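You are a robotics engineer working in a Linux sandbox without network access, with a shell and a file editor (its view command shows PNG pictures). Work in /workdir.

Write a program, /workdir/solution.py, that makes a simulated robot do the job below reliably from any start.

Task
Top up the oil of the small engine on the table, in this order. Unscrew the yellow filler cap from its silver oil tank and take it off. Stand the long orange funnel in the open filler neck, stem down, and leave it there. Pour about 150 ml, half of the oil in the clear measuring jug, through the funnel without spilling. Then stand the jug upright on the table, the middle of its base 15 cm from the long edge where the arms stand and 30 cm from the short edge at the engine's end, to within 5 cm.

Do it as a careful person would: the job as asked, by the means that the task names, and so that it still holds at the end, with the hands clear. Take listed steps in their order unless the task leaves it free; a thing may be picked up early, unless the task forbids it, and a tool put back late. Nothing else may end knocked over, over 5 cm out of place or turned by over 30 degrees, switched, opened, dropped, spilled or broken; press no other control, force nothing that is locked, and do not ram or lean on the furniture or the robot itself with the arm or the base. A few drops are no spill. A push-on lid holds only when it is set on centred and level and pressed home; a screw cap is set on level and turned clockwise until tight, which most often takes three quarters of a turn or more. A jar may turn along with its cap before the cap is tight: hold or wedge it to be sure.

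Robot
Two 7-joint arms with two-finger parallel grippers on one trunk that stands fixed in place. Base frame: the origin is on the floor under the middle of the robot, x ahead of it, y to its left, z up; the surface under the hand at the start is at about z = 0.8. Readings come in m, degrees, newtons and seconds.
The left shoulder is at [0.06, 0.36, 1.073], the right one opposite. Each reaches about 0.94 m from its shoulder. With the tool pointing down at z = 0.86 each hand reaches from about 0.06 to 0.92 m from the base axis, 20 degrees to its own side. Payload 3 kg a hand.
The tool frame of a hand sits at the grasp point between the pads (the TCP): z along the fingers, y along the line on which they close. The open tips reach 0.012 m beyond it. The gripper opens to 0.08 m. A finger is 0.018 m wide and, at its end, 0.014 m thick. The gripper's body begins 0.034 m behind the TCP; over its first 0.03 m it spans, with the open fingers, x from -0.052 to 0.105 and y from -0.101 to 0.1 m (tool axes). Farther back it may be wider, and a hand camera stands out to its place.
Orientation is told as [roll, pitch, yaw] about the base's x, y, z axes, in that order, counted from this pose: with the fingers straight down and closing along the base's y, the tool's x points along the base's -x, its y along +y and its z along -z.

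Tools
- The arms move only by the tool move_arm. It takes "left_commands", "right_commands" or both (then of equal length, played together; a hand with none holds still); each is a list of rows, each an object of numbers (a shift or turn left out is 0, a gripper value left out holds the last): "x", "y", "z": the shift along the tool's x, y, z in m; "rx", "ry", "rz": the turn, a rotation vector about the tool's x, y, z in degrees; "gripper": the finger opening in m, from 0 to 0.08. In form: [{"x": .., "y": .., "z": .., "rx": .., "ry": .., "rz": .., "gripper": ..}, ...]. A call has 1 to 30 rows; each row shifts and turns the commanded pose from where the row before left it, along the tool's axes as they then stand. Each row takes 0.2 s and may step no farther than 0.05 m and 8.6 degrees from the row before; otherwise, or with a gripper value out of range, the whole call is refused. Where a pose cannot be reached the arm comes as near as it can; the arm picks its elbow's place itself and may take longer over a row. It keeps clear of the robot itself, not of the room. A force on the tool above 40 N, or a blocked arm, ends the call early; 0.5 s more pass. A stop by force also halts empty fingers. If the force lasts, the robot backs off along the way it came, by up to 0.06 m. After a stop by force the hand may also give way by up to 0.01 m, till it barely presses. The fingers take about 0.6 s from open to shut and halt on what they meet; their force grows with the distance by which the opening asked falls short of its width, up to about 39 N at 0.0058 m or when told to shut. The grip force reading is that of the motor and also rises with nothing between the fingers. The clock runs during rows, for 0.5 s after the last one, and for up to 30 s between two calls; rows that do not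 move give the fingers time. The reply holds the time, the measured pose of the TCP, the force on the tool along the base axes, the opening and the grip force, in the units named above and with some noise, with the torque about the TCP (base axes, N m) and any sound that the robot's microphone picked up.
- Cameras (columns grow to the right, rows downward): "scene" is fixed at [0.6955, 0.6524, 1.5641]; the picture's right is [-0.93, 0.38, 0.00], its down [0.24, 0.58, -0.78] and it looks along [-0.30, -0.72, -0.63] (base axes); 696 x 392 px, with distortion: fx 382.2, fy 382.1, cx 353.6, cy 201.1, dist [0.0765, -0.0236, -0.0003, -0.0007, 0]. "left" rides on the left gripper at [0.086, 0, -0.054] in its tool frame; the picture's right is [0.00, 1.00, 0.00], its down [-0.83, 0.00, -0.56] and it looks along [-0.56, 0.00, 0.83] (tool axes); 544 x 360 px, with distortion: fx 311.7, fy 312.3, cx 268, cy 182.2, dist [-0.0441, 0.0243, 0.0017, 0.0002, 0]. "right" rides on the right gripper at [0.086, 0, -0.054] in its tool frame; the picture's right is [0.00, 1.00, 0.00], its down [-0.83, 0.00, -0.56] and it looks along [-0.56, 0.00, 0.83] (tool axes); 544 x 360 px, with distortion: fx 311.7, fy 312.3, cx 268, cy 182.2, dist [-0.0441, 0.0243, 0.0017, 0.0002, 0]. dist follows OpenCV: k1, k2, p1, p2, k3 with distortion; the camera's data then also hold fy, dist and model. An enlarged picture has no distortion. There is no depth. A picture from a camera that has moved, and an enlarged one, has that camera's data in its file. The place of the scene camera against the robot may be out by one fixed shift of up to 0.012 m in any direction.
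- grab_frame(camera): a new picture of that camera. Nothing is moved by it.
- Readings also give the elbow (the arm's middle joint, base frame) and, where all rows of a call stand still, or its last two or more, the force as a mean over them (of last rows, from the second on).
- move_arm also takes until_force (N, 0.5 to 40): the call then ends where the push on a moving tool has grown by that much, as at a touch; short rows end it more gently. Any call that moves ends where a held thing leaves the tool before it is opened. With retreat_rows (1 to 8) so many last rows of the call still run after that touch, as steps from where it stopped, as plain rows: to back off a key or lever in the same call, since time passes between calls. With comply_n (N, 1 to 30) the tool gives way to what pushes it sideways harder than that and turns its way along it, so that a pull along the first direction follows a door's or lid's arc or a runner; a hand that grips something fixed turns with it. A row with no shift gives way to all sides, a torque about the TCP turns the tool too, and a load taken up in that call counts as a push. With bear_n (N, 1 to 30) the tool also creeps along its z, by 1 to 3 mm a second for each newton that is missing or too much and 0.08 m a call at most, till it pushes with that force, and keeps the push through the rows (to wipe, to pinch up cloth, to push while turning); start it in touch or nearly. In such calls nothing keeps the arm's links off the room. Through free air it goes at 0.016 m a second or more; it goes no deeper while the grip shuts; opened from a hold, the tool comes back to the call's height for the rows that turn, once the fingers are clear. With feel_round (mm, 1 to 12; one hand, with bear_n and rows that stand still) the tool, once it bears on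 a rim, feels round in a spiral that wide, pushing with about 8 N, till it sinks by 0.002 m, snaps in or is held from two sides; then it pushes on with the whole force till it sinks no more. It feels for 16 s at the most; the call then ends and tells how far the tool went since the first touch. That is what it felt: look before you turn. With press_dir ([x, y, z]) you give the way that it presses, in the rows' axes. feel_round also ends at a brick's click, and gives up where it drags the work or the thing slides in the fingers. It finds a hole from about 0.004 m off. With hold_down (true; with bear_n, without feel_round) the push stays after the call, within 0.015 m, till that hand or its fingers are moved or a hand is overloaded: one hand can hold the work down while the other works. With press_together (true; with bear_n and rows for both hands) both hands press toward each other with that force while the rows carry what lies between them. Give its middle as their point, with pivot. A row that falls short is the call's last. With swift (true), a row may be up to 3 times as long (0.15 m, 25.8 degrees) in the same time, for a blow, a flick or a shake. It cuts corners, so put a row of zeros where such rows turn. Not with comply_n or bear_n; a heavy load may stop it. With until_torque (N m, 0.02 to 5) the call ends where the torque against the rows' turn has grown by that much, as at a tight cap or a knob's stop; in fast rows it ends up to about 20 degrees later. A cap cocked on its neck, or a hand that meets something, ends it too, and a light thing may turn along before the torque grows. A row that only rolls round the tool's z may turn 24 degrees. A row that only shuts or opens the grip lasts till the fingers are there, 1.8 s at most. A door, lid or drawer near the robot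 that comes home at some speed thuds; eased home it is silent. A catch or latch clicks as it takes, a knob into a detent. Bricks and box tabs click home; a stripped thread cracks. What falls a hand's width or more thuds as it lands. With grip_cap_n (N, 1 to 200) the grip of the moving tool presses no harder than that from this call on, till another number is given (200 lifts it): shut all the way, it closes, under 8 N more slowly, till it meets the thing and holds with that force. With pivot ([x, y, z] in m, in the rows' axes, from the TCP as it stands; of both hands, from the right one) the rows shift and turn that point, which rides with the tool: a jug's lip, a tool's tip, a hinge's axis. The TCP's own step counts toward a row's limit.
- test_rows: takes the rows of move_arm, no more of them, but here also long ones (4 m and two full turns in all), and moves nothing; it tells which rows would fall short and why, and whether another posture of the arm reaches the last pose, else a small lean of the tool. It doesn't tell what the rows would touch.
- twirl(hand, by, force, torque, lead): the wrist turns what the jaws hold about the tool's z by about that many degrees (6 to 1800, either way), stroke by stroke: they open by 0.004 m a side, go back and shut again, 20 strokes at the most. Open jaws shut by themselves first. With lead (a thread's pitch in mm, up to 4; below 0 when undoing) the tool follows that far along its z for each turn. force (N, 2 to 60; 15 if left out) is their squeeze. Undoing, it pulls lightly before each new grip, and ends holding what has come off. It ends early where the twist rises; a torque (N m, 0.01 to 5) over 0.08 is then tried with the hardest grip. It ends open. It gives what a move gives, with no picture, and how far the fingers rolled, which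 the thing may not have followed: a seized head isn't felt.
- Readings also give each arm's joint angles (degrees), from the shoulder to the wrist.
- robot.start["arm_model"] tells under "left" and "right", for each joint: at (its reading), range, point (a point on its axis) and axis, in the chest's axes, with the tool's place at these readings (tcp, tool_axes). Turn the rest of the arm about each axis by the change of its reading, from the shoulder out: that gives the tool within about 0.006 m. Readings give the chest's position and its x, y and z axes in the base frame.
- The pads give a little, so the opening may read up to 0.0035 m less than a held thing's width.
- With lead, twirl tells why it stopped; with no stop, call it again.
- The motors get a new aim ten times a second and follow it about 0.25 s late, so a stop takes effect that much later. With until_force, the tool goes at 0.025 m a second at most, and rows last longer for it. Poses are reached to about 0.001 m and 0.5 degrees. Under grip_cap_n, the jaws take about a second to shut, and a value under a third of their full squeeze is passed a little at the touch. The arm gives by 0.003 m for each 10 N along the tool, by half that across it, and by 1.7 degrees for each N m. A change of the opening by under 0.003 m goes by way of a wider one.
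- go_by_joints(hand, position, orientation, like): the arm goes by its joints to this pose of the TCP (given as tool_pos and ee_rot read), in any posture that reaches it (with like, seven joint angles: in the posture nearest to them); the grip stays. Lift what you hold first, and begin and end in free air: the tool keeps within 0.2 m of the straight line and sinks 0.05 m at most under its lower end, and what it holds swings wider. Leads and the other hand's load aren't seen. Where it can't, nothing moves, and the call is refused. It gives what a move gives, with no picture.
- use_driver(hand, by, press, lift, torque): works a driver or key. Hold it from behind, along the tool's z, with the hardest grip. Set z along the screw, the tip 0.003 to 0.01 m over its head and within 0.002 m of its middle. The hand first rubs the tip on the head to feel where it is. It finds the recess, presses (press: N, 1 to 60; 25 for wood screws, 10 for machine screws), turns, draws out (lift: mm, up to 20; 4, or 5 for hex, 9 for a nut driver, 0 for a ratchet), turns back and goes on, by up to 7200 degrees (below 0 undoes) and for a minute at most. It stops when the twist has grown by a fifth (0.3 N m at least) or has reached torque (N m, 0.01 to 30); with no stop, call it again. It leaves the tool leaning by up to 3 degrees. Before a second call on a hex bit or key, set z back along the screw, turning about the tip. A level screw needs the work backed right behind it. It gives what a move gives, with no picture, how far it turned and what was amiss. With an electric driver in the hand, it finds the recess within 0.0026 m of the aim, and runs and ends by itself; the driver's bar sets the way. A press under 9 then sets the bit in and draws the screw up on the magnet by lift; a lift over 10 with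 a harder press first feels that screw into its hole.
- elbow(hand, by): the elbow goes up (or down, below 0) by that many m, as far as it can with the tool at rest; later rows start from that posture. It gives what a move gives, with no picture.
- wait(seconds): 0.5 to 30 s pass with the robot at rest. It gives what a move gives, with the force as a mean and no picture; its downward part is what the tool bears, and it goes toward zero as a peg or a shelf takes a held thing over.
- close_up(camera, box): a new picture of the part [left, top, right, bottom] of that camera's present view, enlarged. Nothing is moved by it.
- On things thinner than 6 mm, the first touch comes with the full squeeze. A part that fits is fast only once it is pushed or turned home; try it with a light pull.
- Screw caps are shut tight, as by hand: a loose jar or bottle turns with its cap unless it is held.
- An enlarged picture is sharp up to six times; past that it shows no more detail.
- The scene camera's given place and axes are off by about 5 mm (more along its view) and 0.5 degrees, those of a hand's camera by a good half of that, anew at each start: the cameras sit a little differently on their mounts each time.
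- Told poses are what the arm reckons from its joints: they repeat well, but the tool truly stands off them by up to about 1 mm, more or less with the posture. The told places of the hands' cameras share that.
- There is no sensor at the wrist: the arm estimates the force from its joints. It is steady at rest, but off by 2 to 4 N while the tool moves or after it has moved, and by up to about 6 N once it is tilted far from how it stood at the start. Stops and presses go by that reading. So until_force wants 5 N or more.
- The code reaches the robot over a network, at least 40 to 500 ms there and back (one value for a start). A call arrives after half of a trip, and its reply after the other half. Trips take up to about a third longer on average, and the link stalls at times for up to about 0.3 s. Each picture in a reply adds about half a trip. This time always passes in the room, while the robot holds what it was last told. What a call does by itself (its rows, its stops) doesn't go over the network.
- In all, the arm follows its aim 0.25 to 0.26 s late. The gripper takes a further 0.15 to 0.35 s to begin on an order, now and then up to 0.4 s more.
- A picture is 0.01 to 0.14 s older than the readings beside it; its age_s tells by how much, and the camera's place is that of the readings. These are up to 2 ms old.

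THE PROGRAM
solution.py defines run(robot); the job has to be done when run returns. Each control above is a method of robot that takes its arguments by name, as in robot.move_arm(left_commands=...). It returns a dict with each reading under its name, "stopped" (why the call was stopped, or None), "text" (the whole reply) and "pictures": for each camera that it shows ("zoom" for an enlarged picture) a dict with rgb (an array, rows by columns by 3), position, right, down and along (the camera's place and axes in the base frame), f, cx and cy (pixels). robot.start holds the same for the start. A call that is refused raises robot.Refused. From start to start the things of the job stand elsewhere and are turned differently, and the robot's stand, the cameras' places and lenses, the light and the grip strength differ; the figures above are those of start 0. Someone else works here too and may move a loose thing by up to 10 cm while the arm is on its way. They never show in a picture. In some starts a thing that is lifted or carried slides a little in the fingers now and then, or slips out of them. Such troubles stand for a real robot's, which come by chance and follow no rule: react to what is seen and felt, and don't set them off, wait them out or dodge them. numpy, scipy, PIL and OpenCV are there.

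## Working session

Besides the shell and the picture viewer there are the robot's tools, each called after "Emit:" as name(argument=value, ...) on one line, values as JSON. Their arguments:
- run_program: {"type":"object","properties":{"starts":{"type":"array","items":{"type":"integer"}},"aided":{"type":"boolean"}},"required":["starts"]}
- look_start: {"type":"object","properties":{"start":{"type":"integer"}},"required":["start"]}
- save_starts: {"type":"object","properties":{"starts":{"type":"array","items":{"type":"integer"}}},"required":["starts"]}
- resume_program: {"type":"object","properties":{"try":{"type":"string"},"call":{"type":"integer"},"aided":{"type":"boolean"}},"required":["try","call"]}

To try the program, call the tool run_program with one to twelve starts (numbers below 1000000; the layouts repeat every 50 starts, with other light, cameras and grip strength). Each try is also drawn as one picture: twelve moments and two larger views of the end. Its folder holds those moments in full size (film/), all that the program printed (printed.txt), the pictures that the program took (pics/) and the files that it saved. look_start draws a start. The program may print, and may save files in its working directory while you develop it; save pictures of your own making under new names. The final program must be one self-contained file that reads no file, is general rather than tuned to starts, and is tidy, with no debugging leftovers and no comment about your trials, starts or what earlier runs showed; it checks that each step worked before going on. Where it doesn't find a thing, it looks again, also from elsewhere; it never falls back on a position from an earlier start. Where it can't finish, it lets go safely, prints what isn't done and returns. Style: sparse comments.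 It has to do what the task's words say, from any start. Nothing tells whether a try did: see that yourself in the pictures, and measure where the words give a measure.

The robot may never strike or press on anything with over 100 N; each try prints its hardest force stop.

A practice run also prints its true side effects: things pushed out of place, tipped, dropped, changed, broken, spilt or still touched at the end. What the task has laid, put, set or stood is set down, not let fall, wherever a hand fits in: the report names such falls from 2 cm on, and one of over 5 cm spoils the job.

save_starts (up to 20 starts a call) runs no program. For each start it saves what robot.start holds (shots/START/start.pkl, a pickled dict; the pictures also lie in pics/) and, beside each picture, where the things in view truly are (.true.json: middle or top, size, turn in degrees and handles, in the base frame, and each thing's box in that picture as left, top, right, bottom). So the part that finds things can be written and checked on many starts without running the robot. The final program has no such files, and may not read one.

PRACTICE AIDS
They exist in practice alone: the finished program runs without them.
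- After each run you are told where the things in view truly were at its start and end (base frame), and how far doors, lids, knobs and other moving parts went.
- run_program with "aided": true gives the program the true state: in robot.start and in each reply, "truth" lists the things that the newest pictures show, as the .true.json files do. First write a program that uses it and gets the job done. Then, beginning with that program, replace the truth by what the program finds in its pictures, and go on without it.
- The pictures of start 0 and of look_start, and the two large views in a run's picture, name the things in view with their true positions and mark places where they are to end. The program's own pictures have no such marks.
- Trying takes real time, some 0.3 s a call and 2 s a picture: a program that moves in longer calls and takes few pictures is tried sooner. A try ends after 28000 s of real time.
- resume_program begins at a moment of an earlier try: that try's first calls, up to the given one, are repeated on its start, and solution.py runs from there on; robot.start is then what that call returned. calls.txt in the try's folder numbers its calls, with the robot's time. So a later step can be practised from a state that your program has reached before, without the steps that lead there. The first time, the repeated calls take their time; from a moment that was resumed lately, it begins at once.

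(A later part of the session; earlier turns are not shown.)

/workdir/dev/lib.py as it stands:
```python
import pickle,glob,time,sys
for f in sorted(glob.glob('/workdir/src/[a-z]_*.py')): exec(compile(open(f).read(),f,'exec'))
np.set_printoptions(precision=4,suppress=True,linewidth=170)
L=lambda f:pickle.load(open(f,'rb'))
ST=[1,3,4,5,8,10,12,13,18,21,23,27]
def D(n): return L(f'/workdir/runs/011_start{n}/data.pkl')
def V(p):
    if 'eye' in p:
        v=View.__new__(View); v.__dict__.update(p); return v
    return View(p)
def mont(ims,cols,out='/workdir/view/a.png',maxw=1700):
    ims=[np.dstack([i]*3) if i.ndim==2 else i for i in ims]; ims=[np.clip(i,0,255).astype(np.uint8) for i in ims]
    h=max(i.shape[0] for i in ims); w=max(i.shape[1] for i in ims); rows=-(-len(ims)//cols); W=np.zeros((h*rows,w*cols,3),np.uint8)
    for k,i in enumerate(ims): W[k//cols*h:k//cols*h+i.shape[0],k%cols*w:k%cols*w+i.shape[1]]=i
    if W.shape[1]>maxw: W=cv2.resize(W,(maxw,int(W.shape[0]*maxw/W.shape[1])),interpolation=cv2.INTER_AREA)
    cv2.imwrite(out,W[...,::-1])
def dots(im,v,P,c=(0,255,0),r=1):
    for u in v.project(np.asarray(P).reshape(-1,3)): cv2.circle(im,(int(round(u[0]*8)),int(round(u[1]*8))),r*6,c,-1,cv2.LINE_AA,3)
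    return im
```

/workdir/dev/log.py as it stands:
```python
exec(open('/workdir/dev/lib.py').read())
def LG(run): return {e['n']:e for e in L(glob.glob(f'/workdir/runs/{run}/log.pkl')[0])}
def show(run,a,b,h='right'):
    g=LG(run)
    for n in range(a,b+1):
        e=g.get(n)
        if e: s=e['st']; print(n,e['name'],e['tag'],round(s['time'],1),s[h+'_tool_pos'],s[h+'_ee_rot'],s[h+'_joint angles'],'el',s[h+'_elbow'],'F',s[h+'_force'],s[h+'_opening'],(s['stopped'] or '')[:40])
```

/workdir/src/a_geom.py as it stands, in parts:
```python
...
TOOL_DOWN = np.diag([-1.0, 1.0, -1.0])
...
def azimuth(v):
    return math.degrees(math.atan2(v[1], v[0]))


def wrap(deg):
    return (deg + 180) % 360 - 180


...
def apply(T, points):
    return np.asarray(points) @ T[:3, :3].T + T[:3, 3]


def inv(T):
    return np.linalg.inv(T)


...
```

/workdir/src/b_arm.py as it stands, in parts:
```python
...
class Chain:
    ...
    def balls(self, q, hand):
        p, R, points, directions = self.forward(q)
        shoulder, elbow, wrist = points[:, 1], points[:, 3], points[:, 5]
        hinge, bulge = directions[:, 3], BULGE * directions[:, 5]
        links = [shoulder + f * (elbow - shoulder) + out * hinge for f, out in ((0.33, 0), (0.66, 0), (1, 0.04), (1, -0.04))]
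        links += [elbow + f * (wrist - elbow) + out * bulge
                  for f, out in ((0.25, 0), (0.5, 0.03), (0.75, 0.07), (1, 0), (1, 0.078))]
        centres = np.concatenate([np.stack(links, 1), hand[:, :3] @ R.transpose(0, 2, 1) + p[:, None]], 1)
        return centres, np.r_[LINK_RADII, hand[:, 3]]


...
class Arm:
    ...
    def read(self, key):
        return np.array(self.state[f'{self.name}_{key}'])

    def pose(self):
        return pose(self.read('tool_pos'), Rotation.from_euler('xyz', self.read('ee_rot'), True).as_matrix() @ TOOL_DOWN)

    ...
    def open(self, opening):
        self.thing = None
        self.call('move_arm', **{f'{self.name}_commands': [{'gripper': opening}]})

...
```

```bash
cd /workdir && sed -i 's/BULGE \* directions/directions/' src/b_arm.py && cat >> dev/log.py <<'E'
def inhand(run):
    g=LG(run); prev={}
    for n,e in g.items():
        s=e['st']
        for name in ('oil filler cap','long funnel','measuring jug'):
            t=e['truth'].get(name)
            if not t: continue
            c=np.array(t['centre'])
            for h in ('left','right'):
                T=pose(s[h+'_tool_pos'],Rotation.from_euler('xyz',s[h+'_ee_rot'],True).as_matrix()@TOOL_DOWN)
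                if s[h+'_grip_force']>10 and np.linalg.norm(c-T[:3,3])<0.12:
                    print(n,round(s['time']),e['tag'],h,name,(apply(inv(T),c)*1000).round(0),'yaw-rel',round(wrap(t['yaw']-azimuth(T[:3,0]))),'tilt',t.get('tilt'),'tool',round(math.degrees(math.acos(-T[2,2]))),'w',s[h+'_opening']); break
            else:
                if name not in prev or np.linalg.norm(prev[name]-c)>0.003: print(n,round(s['time']),e['tag'],'   free',name,c,t['yaw'],t.get('tilt'))
                prev[name]=c
E
python3 -c "
exec(open('/workdir/dev/log.py').read())
for r in ('012_start1','012_start3','012_start12'): print(r); inhand(r)
"
```

```text
012_start1
1 2 survey    free oil filler cap [ 0.7   -0.32   1.021] -90.0 0
1 2 survey    free long funnel [0.584 0.093 0.824] 118.0 81
1 2 survey    free measuring jug [ 0.382 -0.237  0.872] -100.0 0
26 38 unscrew right oil filler cap [ 4. -1.  2.] yaw-rel 120 tilt 0 tool 15 w 0.0385
27 40 unscrew right oil filler cap [ 5. -0.  2.] yaw-rel 120 tilt 0 tool 15 w 0.0385
28 41 unscrew right oil filler cap [ 5. -0.  2.] yaw-rel 120 tilt 0 tool 15 w 0.0385
29 41 unscrew right oil filler cap [ 5. -0.  2.] yaw-rel 120 tilt 0 tool 15 w 0.0385
32 47 unscrew right oil filler cap [ 3. -1.  1.] yaw-rel -179 tilt 0 tool 15 w 0.0377
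33 49 unscrew right oil filler cap [ 4. -0.  0.] yaw-rel -179 tilt 0 tool 15 w 0.0377
34 50 unscrew right oil filler cap [ 4. -0.  1.] yaw-rel -179 tilt 0 tool 15 w 0.0377
35 50 unscrew right oil filler cap [ 4. -0.  0.] yaw-rel -179 tilt 0 tool 15 w 0.0377
38 57 unscrew right oil filler cap [ 3. -0. -0.] yaw-rel -119 tilt 0 tool 15 w 0.0385
39 59 unscrew right oil filler cap [ 3. -0.  0.] yaw-rel -119 tilt 0 tool 15 w 0.0385
40 60 unscrew right oil filler cap [ 3. -0.  0.] yaw-rel -119 tilt 0 tool 15 w 0.0385
41 61 unscrew right oil filler cap [ 3. -0.  0.] yaw-rel -119 tilt 0 tool 15 w 0.0385
44 67 unscrew right oil filler cap [ 3. -1.  0.] yaw-rel -59 tilt 0 tool 15 w 0.0385
45 70 unscrew right oil filler cap [ 3. -0. -0.] yaw-rel -59 tilt 0 tool 15 w 0.0385
46 70 unscrew right oil filler cap [ 3. -0. -0.] yaw-rel -59 tilt 0 tool 15 w 0.0385
47 71 unscrew right oil filler cap [ 3. -0. -0.] yaw-rel -59 tilt 0 tool 15 w 0.0385
50 77 unscrew right oil filler cap [ 3. -1. -1.] yaw-rel 1 tilt 0 tool 15 w 0.0377
51 80 unscrew right oil filler cap [ 3. -0. -1.] yaw-rel 2 tilt 0 tool 15 w 0.0377
52 80 unscrew right oil filler cap [ 3. -0. -1.] yaw-rel 2 tilt 0 tool 15 w 0.0377
53 81 unscrew right oil filler cap [ 3. -0. -1.] yaw-rel 2 tilt 0 tool 15 w 0.0377
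56 87 unscrew right oil filler cap [ 2. -1. -2.] yaw-rel 62 tilt 0 tool 15 w 0.0385
57 89 unscrew right oil filler cap [ 4. -1. -1.] yaw-rel 62 tilt 0 tool 15 w 0.0385
58 90 unscrew right oil filler cap [ 3. -1. -2.] yaw-rel 62 tilt 0 tool 15 w 0.0385
59 92 unscrew right oil filler cap [ 3. -1. -2.] yaw-rel 62 tilt 0 tool 15 w 0.0385
60 93 take_cap_off right oil filler cap [ 2. -0. -2.] yaw-rel 62 tilt 0 tool 15 w 0.0385
61 93 take_cap_off right oil filler cap [ 3. -1. -2.] yaw-rel 62 tilt 0 tool 15 w 0.0385
62 97 set_down right oil filler cap [ 3. -0. -2.] yaw-rel 61 tilt 5 tool 11 w 0.0385
62 97 set_down    free measuring jug [ 0.376 -0.247  0.872] -97.0 0
63 97 set_down right oil filler cap [ 3. -0. -3.] yaw-rel 61 tilt 4 tool 11 w 0.0385
64 99 set_down right oil filler cap [ 3. -1. -2.] yaw-rel 62 tilt 4 tool 11 w 0.0385
65 99 set_down right oil filler cap [ 3. -1. -2.] yaw-rel 62 tilt 4 tool 11 w 0.0385
66 102 set_down right oil filler cap [ 3. -0. -2.] yaw-rel 62 tilt 0 tool 15 w 0.0385
67 102 set_down right oil filler cap [ 3. -0. -2.] yaw-rel 62 tilt 0 tool 15 w 0.0385
68 106 set_down right oil filler cap [ 3. -0. -2.] yaw-rel 61 tilt 0 tool 15 w 0.0385
69 107 set_down    free oil filler cap [ 0.541 -0.185  0.809] -79.0 0
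70 108 set_down    free measuring jug [ 0.371 -0.249  0.874] -102.0 1
71 110 seated_cap    free measuring jug [ 0.373 -0.25   0.872] -101.0 0
81 125 take right long funnel [10.  5.  4.] yaw-rel -90 tilt 81 tool 23 w 0.03
82 128 stand_funnel right long funnel [9. 5. 4.] yaw-rel -90 tilt 81 tool 23 w 0.03
83 128 stand_funnel right long funnel [9. 5. 3.] yaw-rel -90 tilt 81 tool 23 w 0.03
84 132 insert right long funnel [9. 5. 3.] yaw-rel -112 tilt 1 tool 90 w 0.03
85 134 insert right long funnel [10.  5.  3.] yaw-rel -101 tilt 1 tool 90 w 0.03
86 134 insert right long funnel [10.  5.  3.] yaw-rel -101 tilt 1 tool 90 w 0.03
87 136 see_funnel right long funnel [10.  6.  3.] yaw-rel -128 tilt 1 tool 90 w 0.03
88 138 see_funnel right long funnel [10.  6.  3.] yaw-rel -83 tilt 1 tool 90 w 0.03
89 138 see_funnel right long funnel [10.  6.  3.] yaw-rel -83 tilt 1 tool 90 w 0.03
90 142 see_funnel right long funnel [10.  5.  3.] yaw-rel -173 tilt 1 tool 90 w 0.03
91 142 see_funnel right long funnel [10.  5.  3.] yaw-rel -173 tilt 1 tool 90 w 0.03
92 143 insert right long funnel [10.  5.  3.] yaw-rel -19 tilt 0 tool 90 w 0.03
93 143 insert right long funnel [10.  5.  3.] yaw-rel -19 tilt 0 tool 90 w 0.03
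94 148 insert right long funnel [9. 5. 3.] yaw-rel -19 tilt 1 tool 90 w 0.03
95 149 insert    free long funnel [ 0.697 -0.316  1.075] 123.0 1
111 182 take left measuring jug [-10. -40.  49.] yaw-rel -124 tilt 0 tool 4 w 0.003
112 184 move_aside left measuring jug [-10. -40.  50.] yaw-rel -124 tilt 1 tool 3 w 0.003
113 184 move_aside left measuring jug [-10. -40.  50.] yaw-rel -124 tilt 1 tool 3 w 0.003
114 188 set_down left measuring jug [-10. -40.  50.] yaw-rel -124 tilt 1 tool 3 w 0.003
115 188 set_down left measuring jug [-10. -40.  50.] yaw-rel -124 tilt 1 tool 3 w 0.003
116 191 set_down left measuring jug [-10. -40.  49.] yaw-rel -124 tilt 0 tool 4 w 0.003
117 192 set_down    free measuring jug [ 0.39  -0.248  0.872] -45.0 0
128 213 take right measuring jug [ -6. -41.  49.] yaw-rel -124 tilt 0 tool 4 w 0.003
129 215 pour_oil right measuring jug [ -7. -40.  50.] yaw-rel -124 tilt 1 tool 3 w 0.003
130 215 pour_oil right measuring jug [ -7. -40.  50.] yaw-rel -124 tilt 1 tool 3 w 0.003
131 220 pour_oil right measuring jug [ -6. -40.  50.] yaw-rel -124 tilt 1 tool 3 w 0.003
132 220 pour_oil right measuring jug [ -6. -40.  50.] yaw-rel -124 tilt 1 tool 3 w 0.003
133 224 pour_oil right measuring jug [ -6. -41.  50.] yaw-rel -119 tilt 36 tool 32 w 0.003
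134 228 pour_oil right measuring jug [ -6. -41.  49.] yaw-rel -113 tilt 50 tool 47 w 0.003
135 228 pour_oil right measuring jug [ -6. -41.  49.] yaw-rel -113 tilt 50 tool 47 w 0.003
136 231 gauge right measuring jug [ -6. -40.  49.] yaw-rel -113 tilt 50 tool 47 w 0.003
137 233 gauge right measuring jug [ -6. -40.  49.] yaw-rel -113 tilt 50 tool 47 w 0.003
138 233 gauge right measuring jug [ -6. -41.  49.] yaw-rel -113 tilt 50 tool 47 w 0.003
139 233 pour_oil right measuring jug [ -6. -41.  49.] yaw-rel -113 tilt 50 tool 47 w 0.003
140 239 pour_oil right measuring jug [ -6. -41.  49.] yaw-rel -113 tilt 50 tool 47 w 0.003
141 239 pour_oil right measuring jug [ -6. -41.  49.] yaw-rel -113 tilt 50 tool 47 w 0.003
142 242 pour_oil right measuring jug [ -6. -41.  49.] yaw-rel -113 tilt 50 tool 47 w 0.003
143 244 pour_oil right measuring jug [ -6. -41.  49.] yaw-rel -113 tilt 50 tool 47 w 0.003
144 250 pour_oil right measuring jug [ -6. -40.  50.] yaw-rel -123 tilt 1 tool 3 w 0.003
145 250 pour_oil right measuring jug [ -6. -40.  50.] yaw-rel -123 tilt 1 tool 3 w 0.003
146 256 set_down right measuring jug [ -6. -40.  50.] yaw-rel -123 tilt 1 tool 3 w 0.003
147 256 set_down right measuring jug [ -6. -40.  50.] yaw-rel -124 tilt 1 tool 3 w 0.003
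148 259 set_down right measuring jug [ -6. -41.  49.] yaw-rel -123 tilt 0 tool 4 w 0.003
149 260 set_down    free measuring jug [ 0.352 -0.3    0.872] -30.0 0
012_start3
1 2 survey    free long funnel [0.684 0.242 0.824] 118.0 81
1 2 survey    free measuring jug [ 0.485 -0.012  0.872] 145.0 0
5 6 survey    free oil filler cap [ 0.8   -0.17   1.021] -90.0 0
25 37 unscrew right oil filler cap [ 2. -0.  3.] yaw-rel 120 tilt 0 tool 15 w 0.0381
26 39 unscrew right oil filler cap [ 2. -0.  2.] yaw-rel 120 tilt 0 tool 15 w 0.0381
27 40 unscrew right oil filler cap [ 2. -0.  3.] yaw-rel 120 tilt 0 tool 15 w 0.0381
28 41 unscrew right oil filler cap [ 2. -0.  3.] yaw-rel 120 tilt 0 tool 15 w 0.0381
31 46 unscrew right oil filler cap [ 2. -0.  2.] yaw-rel -180 tilt 0 tool 15 w 0.0378
32 48 unscrew right oil filler cap [ 2. -0.  2.] yaw-rel 180 tilt 0 tool 15 w 0.0378
33 49 unscrew right oil filler cap [ 2. -0.  2.] yaw-rel 180 tilt 0 tool 15 w 0.0378
34 50 unscrew right oil filler cap [ 2. -0.  2.] yaw-rel 180 tilt 0 tool 15 w 0.0378
37 55 unscrew right oil filler cap [1. 0. 1.] yaw-rel -120 tilt 0 tool 15 w 0.0381
38 57 unscrew right oil filler cap [ 2. -0.  2.] yaw-rel -120 tilt 0 tool 15 w 0.0381
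39 58 unscrew right oil filler cap [ 2. -0.  2.] yaw-rel -120 tilt 0 tool 15 w 0.0381
40 59 unscrew right oil filler cap [ 2. -0.  2.] yaw-rel -120 tilt 0 tool 15 w 0.0381
43 64 unscrew right oil filler cap [ 2. -0.  1.] yaw-rel -59 tilt 0 tool 15 w 0.0384
44 67 unscrew right oil filler cap [ 2. -0.  0.] yaw-rel -59 tilt 0 tool 15 w 0.0384
45 67 unscrew right oil filler cap [ 2. -0.  0.] yaw-rel -59 tilt 0 tool 15 w 0.0384
46 68 unscrew right oil filler cap [ 2. -0.  0.] yaw-rel -59 tilt 0 tool 15 w 0.0384
49 74 unscrew right oil filler cap [ 1.  0. -0.] yaw-rel 1 tilt 0 tool 15 w 0.0375
50 76 unscrew right oil filler cap [ 1. -0. -0.] yaw-rel 1 tilt 0 tool 15 w 0.0378
51 77 unscrew right oil filler cap [ 1. -0. -0.] yaw-rel 1 tilt 0 tool 15 w 0.0375
52 78 unscrew right oil filler cap [ 1. -0. -0.] yaw-rel 1 tilt 0 tool 15 w 0.0375
55 83 unscrew right oil filler cap [ 1. -0. -1.] yaw-rel 61 tilt 0 tool 15 w 0.0384
56 85 unscrew right oil filler cap [ 1. -1. -0.] yaw-rel 62 tilt 0 tool 15 w 0.0384
57 86 unscrew right oil filler cap [ 1. -0. -0.] yaw-rel 62 tilt 0 tool 15 w 0.0384
58 87 unscrew right oil filler cap [ 1. -1.  0.] yaw-rel 62 tilt 0 tool 15 w 0.0384
61 92 unscrew right oil filler cap [ 1. -0. -1.] yaw-rel 122 tilt 0 tool 15 w 0.0381
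62 95 unscrew right oil filler cap [ 1. -1. -1.] yaw-rel 122 tilt 0 tool 15 w 0.0381
63 95 unscrew right oil filler cap [ 1. -1. -1.] yaw-rel 122 tilt 0 tool 15 w 0.0381
64 97 unscrew right oil filler cap [ 1. -1. -2.] yaw-rel 122 tilt 0 tool 15 w 0.0381
65 99 take_cap_off right oil filler cap [ 1. -1. -1.] yaw-rel 122 tilt 0 tool 15 w 0.0381
66 99 take_cap_off right oil filler cap [ 1. -1. -1.] yaw-rel 122 tilt 0 tool 15 w 0.0381
67 103 set_down right oil filler cap [ 1. -0. -2.] yaw-rel 122 tilt 0 tool 15 w 0.0381
68 103 set_down right oil filler cap [ 2. -0. -1.] yaw-rel 122 tilt 0 tool 15 w 0.0381
69 106 set_down right oil filler cap [ 1. -0. -1.] yaw-rel 122 tilt 0 tool 15 w 0.0381
70 107 set_down    free oil filler cap [ 0.665 -0.033  0.809] -18.0 0
84 132 take left long funnel [8. 6. 6.] yaw-rel -91 tilt 81 tool 23 w 0.0297
85 134 move_aside left long funnel [8. 6. 6.] yaw-rel -91 tilt 82 tool 23 w 0.0297
86 134 move_aside left long funnel [8. 5. 5.] yaw-rel -91 tilt 82 tool 23 w 0.0297
87 136 set_down left long funnel [8. 5. 6.] yaw-rel -90 tilt 82 tool 22 w 0.0297
88 136 set_down left long funnel [8. 5. 6.] yaw-rel -90 tilt 82 tool 22 w 0.0297
89 140 set_down left long funnel [8. 6. 6.] yaw-rel -90 tilt 81 tool 22 w 0.0297
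90 141 set_down    free long funnel [0.619 0.171 0.823] 117.0 81
100 159 take right long funnel [5. 4. 5.] yaw-rel -91 tilt 81 tool 23 w 0.0291
101 162 stand_funnel right long funnel [5. 5. 6.] yaw-rel -91 tilt 82 tool 23 w 0.0291
102 162 stand_funnel right long funnel [5. 5. 6.] yaw-rel -91 tilt 82 tool 23 w 0.0291
103 166 insert right long funnel [2. 4. 6.] yaw-rel -39 tilt 1 tool 90 w 0.0282
104 167 insert right long funnel [2. 5. 6.] yaw-rel -33 tilt 1 tool 90 w 0.0282
105 167 insert right long funnel [3. 5. 7.] yaw-rel -33 tilt 1 tool 90 w 0.0282
106 171 see_funnel right long funnel [2. 5. 6.] yaw-rel -57 tilt 1 tool 90 w 0.0282
107 171 see_funnel right long funnel [2. 5. 6.] yaw-rel -57 tilt 1 tool 90 w 0.0282
108 174 see_funnel right long funnel [2. 5. 6.] yaw-rel -60 tilt 1 tool 90 w 0.0282
109 174 see_funnel right long funnel [2. 5. 6.] yaw-rel -60 tilt 1 tool 90 w 0.0282
110 175 insert right long funnel [2. 5. 7.] yaw-rel 121 tilt 0 tool 90 w 0.0282
111 175 insert right long funnel [2. 4. 6.] yaw-rel 121 tilt 0 tool 90 w 0.0282
112 180 insert right long funnel [2. 5. 6.] yaw-rel 114 tilt 0 tool 91 w 0.0282
113 182 insert    free long funnel [ 0.801 -0.167  1.075] 112.0 4
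119 194 look_at    free long funnel [ 0.802 -0.161  1.074] 81.0 4
012_start12
1 2 survey    free oil filler cap [ 0.7   -0.07   1.021] -90.0 0
1 2 survey    free long funnel [0.584 0.343 0.824] 118.0 81
1 2 survey    free measuring jug [0.333 0.055 0.872] -15.0 0
25 36 unscrew right oil filler cap [2. 0. 3.] yaw-rel 120 tilt 0 tool 15 w 0.0382
26 39 unscrew right oil filler cap [2. 0. 2.] yaw-rel 120 tilt 0 tool 15 w 0.0382
27 40 unscrew right oil filler cap [2. 0. 2.] yaw-rel 120 tilt 0 tool 15 w 0.0382
28 40 unscrew right oil filler cap [2. 0. 2.] yaw-rel 120 tilt 0 tool 15 w 0.0382
31 46 unscrew right oil filler cap [3. 0. 1.] yaw-rel -180 tilt 0 tool 15 w 0.038
32 48 unscrew right oil filler cap [2. 0. 1.] yaw-rel -180 tilt 0 tool 15 w 0.038
33 49 unscrew right oil filler cap [2. 0. 1.] yaw-rel 180 tilt 0 tool 15 w 0.038
34 50 unscrew right oil filler cap [2. 0. 1.] yaw-rel 180 tilt 0 tool 15 w 0.038
37 56 unscrew right oil filler cap [2. 0. 1.] yaw-rel -120 tilt 0 tool 15 w 0.0382
38 58 unscrew right oil filler cap [2. 0. 2.] yaw-rel -119 tilt 0 tool 15 w 0.0382
39 59 unscrew right oil filler cap [2. 0. 2.] yaw-rel -119 tilt 0 tool 15 w 0.0382
40 59 unscrew right oil filler cap [2. 0. 2.] yaw-rel -119 tilt 0 tool 15 w 0.0382
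43 65 unscrew right oil filler cap [ 2.  0. -0.] yaw-rel -59 tilt 0 tool 15 w 0.0382
44 67 unscrew right oil filler cap [ 2.  0. -0.] yaw-rel -58 tilt 0 tool 15 w 0.0382
45 68 unscrew right oil filler cap [ 2.  0. -0.] yaw-rel -58 tilt 0 tool 15 w 0.0382
46 69 unscrew right oil filler cap [ 2.  0. -0.] yaw-rel -58 tilt 0 tool 15 w 0.0382
49 74 unscrew right oil filler cap [ 3.  0. -1.] yaw-rel 2 tilt 0 tool 15 w 0.0377
50 76 unscrew right oil filler cap [ 2.  0. -1.] yaw-rel 3 tilt 0 tool 15 w 0.0377
51 77 unscrew right oil filler cap [ 2.  0. -1.] yaw-rel 3 tilt 0 tool 15 w 0.0377
52 78 unscrew right oil filler cap [ 2.  0. -1.] yaw-rel 3 tilt 0 tool 15 w 0.0377
55 84 unscrew right oil filler cap [ 1.  0. -2.] yaw-rel 63 tilt 0 tool 15 w 0.0385
56 86 unscrew right oil filler cap [ 2. -0. -1.] yaw-rel 63 tilt 0 tool 15 w 0.0385
57 87 unscrew right oil filler cap [ 2. -0. -1.] yaw-rel 63 tilt 0 tool 15 w 0.0385
58 89 unscrew right oil filler cap [ 2. -0. -1.] yaw-rel 63 tilt 0 tool 15 w 0.0385
59 90 take_cap_off right oil filler cap [ 1. -0. -1.] yaw-rel 63 tilt 0 tool 15 w 0.0385
60 90 take_cap_off right oil filler cap [ 1. -0. -1.] yaw-rel 63 tilt 0 tool 15 w 0.0385
61 94 set_down right oil filler cap [ 2.  0. -1.] yaw-rel 63 tilt 0 tool 15 w 0.0385
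62 94 set_down right oil filler cap [ 1.  0. -0.] yaw-rel 63 tilt 0 tool 15 w 0.0385
63 97 set_down right oil filler cap [ 2. -0. -1.] yaw-rel 62 tilt 1 tool 16 w 0.0385
64 98 set_down right oil filler cap [ 2.  0. -1.] yaw-rel 62 tilt 1 tool 16 w 0.0385
65 98 set_down right oil filler cap [ 2.  0. -1.] yaw-rel 62 tilt 1 tool 16 w 0.0385
66 101 set_down right oil filler cap [ 2. -0. -1.] yaw-rel 62 tilt 0 tool 15 w 0.0385
67 101 set_down right oil filler cap [ 2. -0. -1.] yaw-rel 62 tilt 0 tool 15 w 0.0385
68 104 set_down right oil filler cap [ 2. -0. -1.] yaw-rel 62 tilt 1 tool 16 w 0.0385
69 106 set_down right oil filler cap [ 2.  0. -1.] yaw-rel 62 tilt 1 tool 16 w 0.0385
70 106 set_down right oil filler cap [ 2.  0. -1.] yaw-rel 62 tilt 1 tool 16 w 0.0385
71 108 set_down right oil filler cap [ 2. -0. -1.] yaw-rel 62 tilt 0 tool 15 w 0.0385
72 108 set_down right oil filler cap [ 2. -0. -1.] yaw-rel 62 tilt 0 tool 15 w 0.0385
73 111 set_down right oil filler cap [ 1.  0. -1.] yaw-rel 62 tilt 1 tool 15 w 0.0385
74 112 set_down right oil filler cap [ 2. -0. -1.] yaw-rel 62 tilt 1 tool 15 w 0.0385
75 112 set_down right oil filler cap [ 2. -0. -1.] yaw-rel 62 tilt 1 tool 15 w 0.0385
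76 115 set_down right oil filler cap [ 1.  0. -2.] yaw-rel 62 tilt 0 tool 15 w 0.0385
77 115 set_down right oil filler cap [ 1.  0. -2.] yaw-rel 62 tilt 0 tool 15 w 0.0385
78 118 set_down right oil filler cap [ 1.  0. -1.] yaw-rel 63 tilt 2 tool 16 w 0.0385
79 119 set_down    free oil filler cap [0.525 0.072 0.809] -78.0 0
92 143 take left long funnel [8. 6. 5.] yaw-rel -91 tilt 82 tool 23 w 0.0296
93 145 move_aside left long funnel [7. 6. 4.] yaw-rel -91 tilt 82 tool 23 w 0.0296
94 145 move_aside left long funnel [7. 6. 4.] yaw-rel -91 tilt 82 tool 23 w 0.0296
95 147 set_down left long funnel [7. 6. 5.] yaw-rel -92 tilt 81 tool 22 w 0.0296
96 147 set_down left long funnel [7. 6. 5.] yaw-rel -92 tilt 81 tool 22 w 0.0296
97 150 set_down left long funnel [8. 6. 4.] yaw-rel -92 tilt 81 tool 22 w 0.0296
98 151 set_down    free long funnel [0.531 0.266 0.823] 116.0 82
108 169 take right long funnel [6. 5. 5.] yaw-rel -92 tilt 81 tool 23 w 0.0294
109 172 stand_funnel right long funnel [7. 5. 5.] yaw-rel -92 tilt 82 tool 23 w 0.0294
110 172 stand_funnel right long funnel [7. 5. 5.] yaw-rel -92 tilt 82 tool 23 w 0.0294
111 176 insert right long funnel [6. 5. 5.] yaw-rel -82 tilt 1 tool 90 w 0.0294
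112 178 insert right long funnel [7. 5. 5.] yaw-rel -82 tilt 1 tool 90 w 0.0294
113 178 insert right long funnel [7. 5. 5.] yaw-rel -82 tilt 1 tool 90 w 0.0294
114 181 see_funnel right long funnel [6. 5. 5.] yaw-rel -100 tilt 1 tool 90 w 0.0294
115 181 see_funnel right long funnel [6. 6. 5.] yaw-rel -100 tilt 1 tool 90 w 0.0294
116 185 see_funnel right long funnel [7. 5. 5.] yaw-rel -101 tilt 1 tool 90 w 0.0291
117 185 see_funnel right long funnel [7. 5. 5.] yaw-rel -101 tilt 1 tool 90 w 0.0291
118 186 insert right long funnel [6. 5. 5.] yaw-rel 162 tilt 0 tool 90 w 0.0291
119 186 insert right long funnel [7. 5. 5.] yaw-rel 162 tilt 0 tool 90 w 0.0291
120 190 insert right long funnel [6. 5. 5.] yaw-rel -91 tilt 1 tool 90 w 0.0291
121 192 insert    free long funnel [ 0.699 -0.065  1.075] 115.0 2
127 203 look_at    free long funnel [ 0.705 -0.063  1.075] 73.0 4
141 222 take right measuring jug [ -8. -41.  49.] yaw-rel -123 tilt 0 tool 4 w 0.0029
142 224 pour_oil right measuring jug [ -7. -40.  50.] yaw-rel -124 tilt 1 tool 3 w 0.0029
143 224 pour_oil right measuring jug [ -7. -40.  50.] yaw-rel -124 tilt 1 tool 3 w 0.0029
144 228 pour_oil right measuring jug [ -8. -41.  50.] yaw-rel -124 tilt 1 tool 3 w 0.0029
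145 228 pour_oil right measuring jug [ -8. -40.  49.] yaw-rel -124 tilt 1 tool 3 w 0.0029
146 232 pour_oil right measuring jug [ -8. -41.  49.] yaw-rel -119 tilt 35 tool 32 w 0.0029
147 235 pour_oil    free long funnel [ 0.708 -0.068  1.074] 34.0 4
147 235 pour_oil right measuring jug [ -8. -41.  50.] yaw-rel -113 tilt 50 tool 47 w 0.0029
148 235 pour_oil right measuring jug [ -8. -41.  50.] yaw-rel -113 tilt 50 tool 47 w 0.0029
149 238 gauge right measuring jug [ -8. -40.  50.] yaw-rel -113 tilt 50 tool 47 w 0.0029
150 238 gauge right measuring jug [ -8. -40.  50.] yaw-rel -113 tilt 50 tool 47 w 0.0029
151 238 pour_oil right measuring jug [ -8. -40.  50.] yaw-rel -113 tilt 50 tool 47 w 0.0029
152 244 pour_oil right measuring jug [ -8. -40.  50.] yaw-rel -113 tilt 50 tool 47 w 0.0029
153 244 pour_oil right measuring jug [ -8. -40.  50.] yaw-rel -113 tilt 50 tool 47 w 0.0029
154 247 pour_oil right measuring jug [ -8. -41.  50.] yaw-rel -113 tilt 50 tool 47 w 0.0029
155 253 pour_oil right measuring jug [ -8. -40.  49.] yaw-rel -124 tilt 1 tool 3 w 0.0029
156 253 pour_oil right measuring jug [ -8. -40.  49.] yaw-rel -124 tilt 1 tool 3 w 0.0029
157 257 set_down right measuring jug [ -8. -40.  50.] yaw-rel -123 tilt 1 tool 3 w 0.0029
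158 257 set_down right measuring jug [ -8. -40.  50.] yaw-rel -123 tilt 1 tool 3 w 0.0029
159 260 set_down right measuring jug [ -8. -40.  50.] yaw-rel -124 tilt 0 tool 4 w 0.0029
160 261 set_down    free measuring jug [ 0.353 -0.037  0.872] 30.0 0
```

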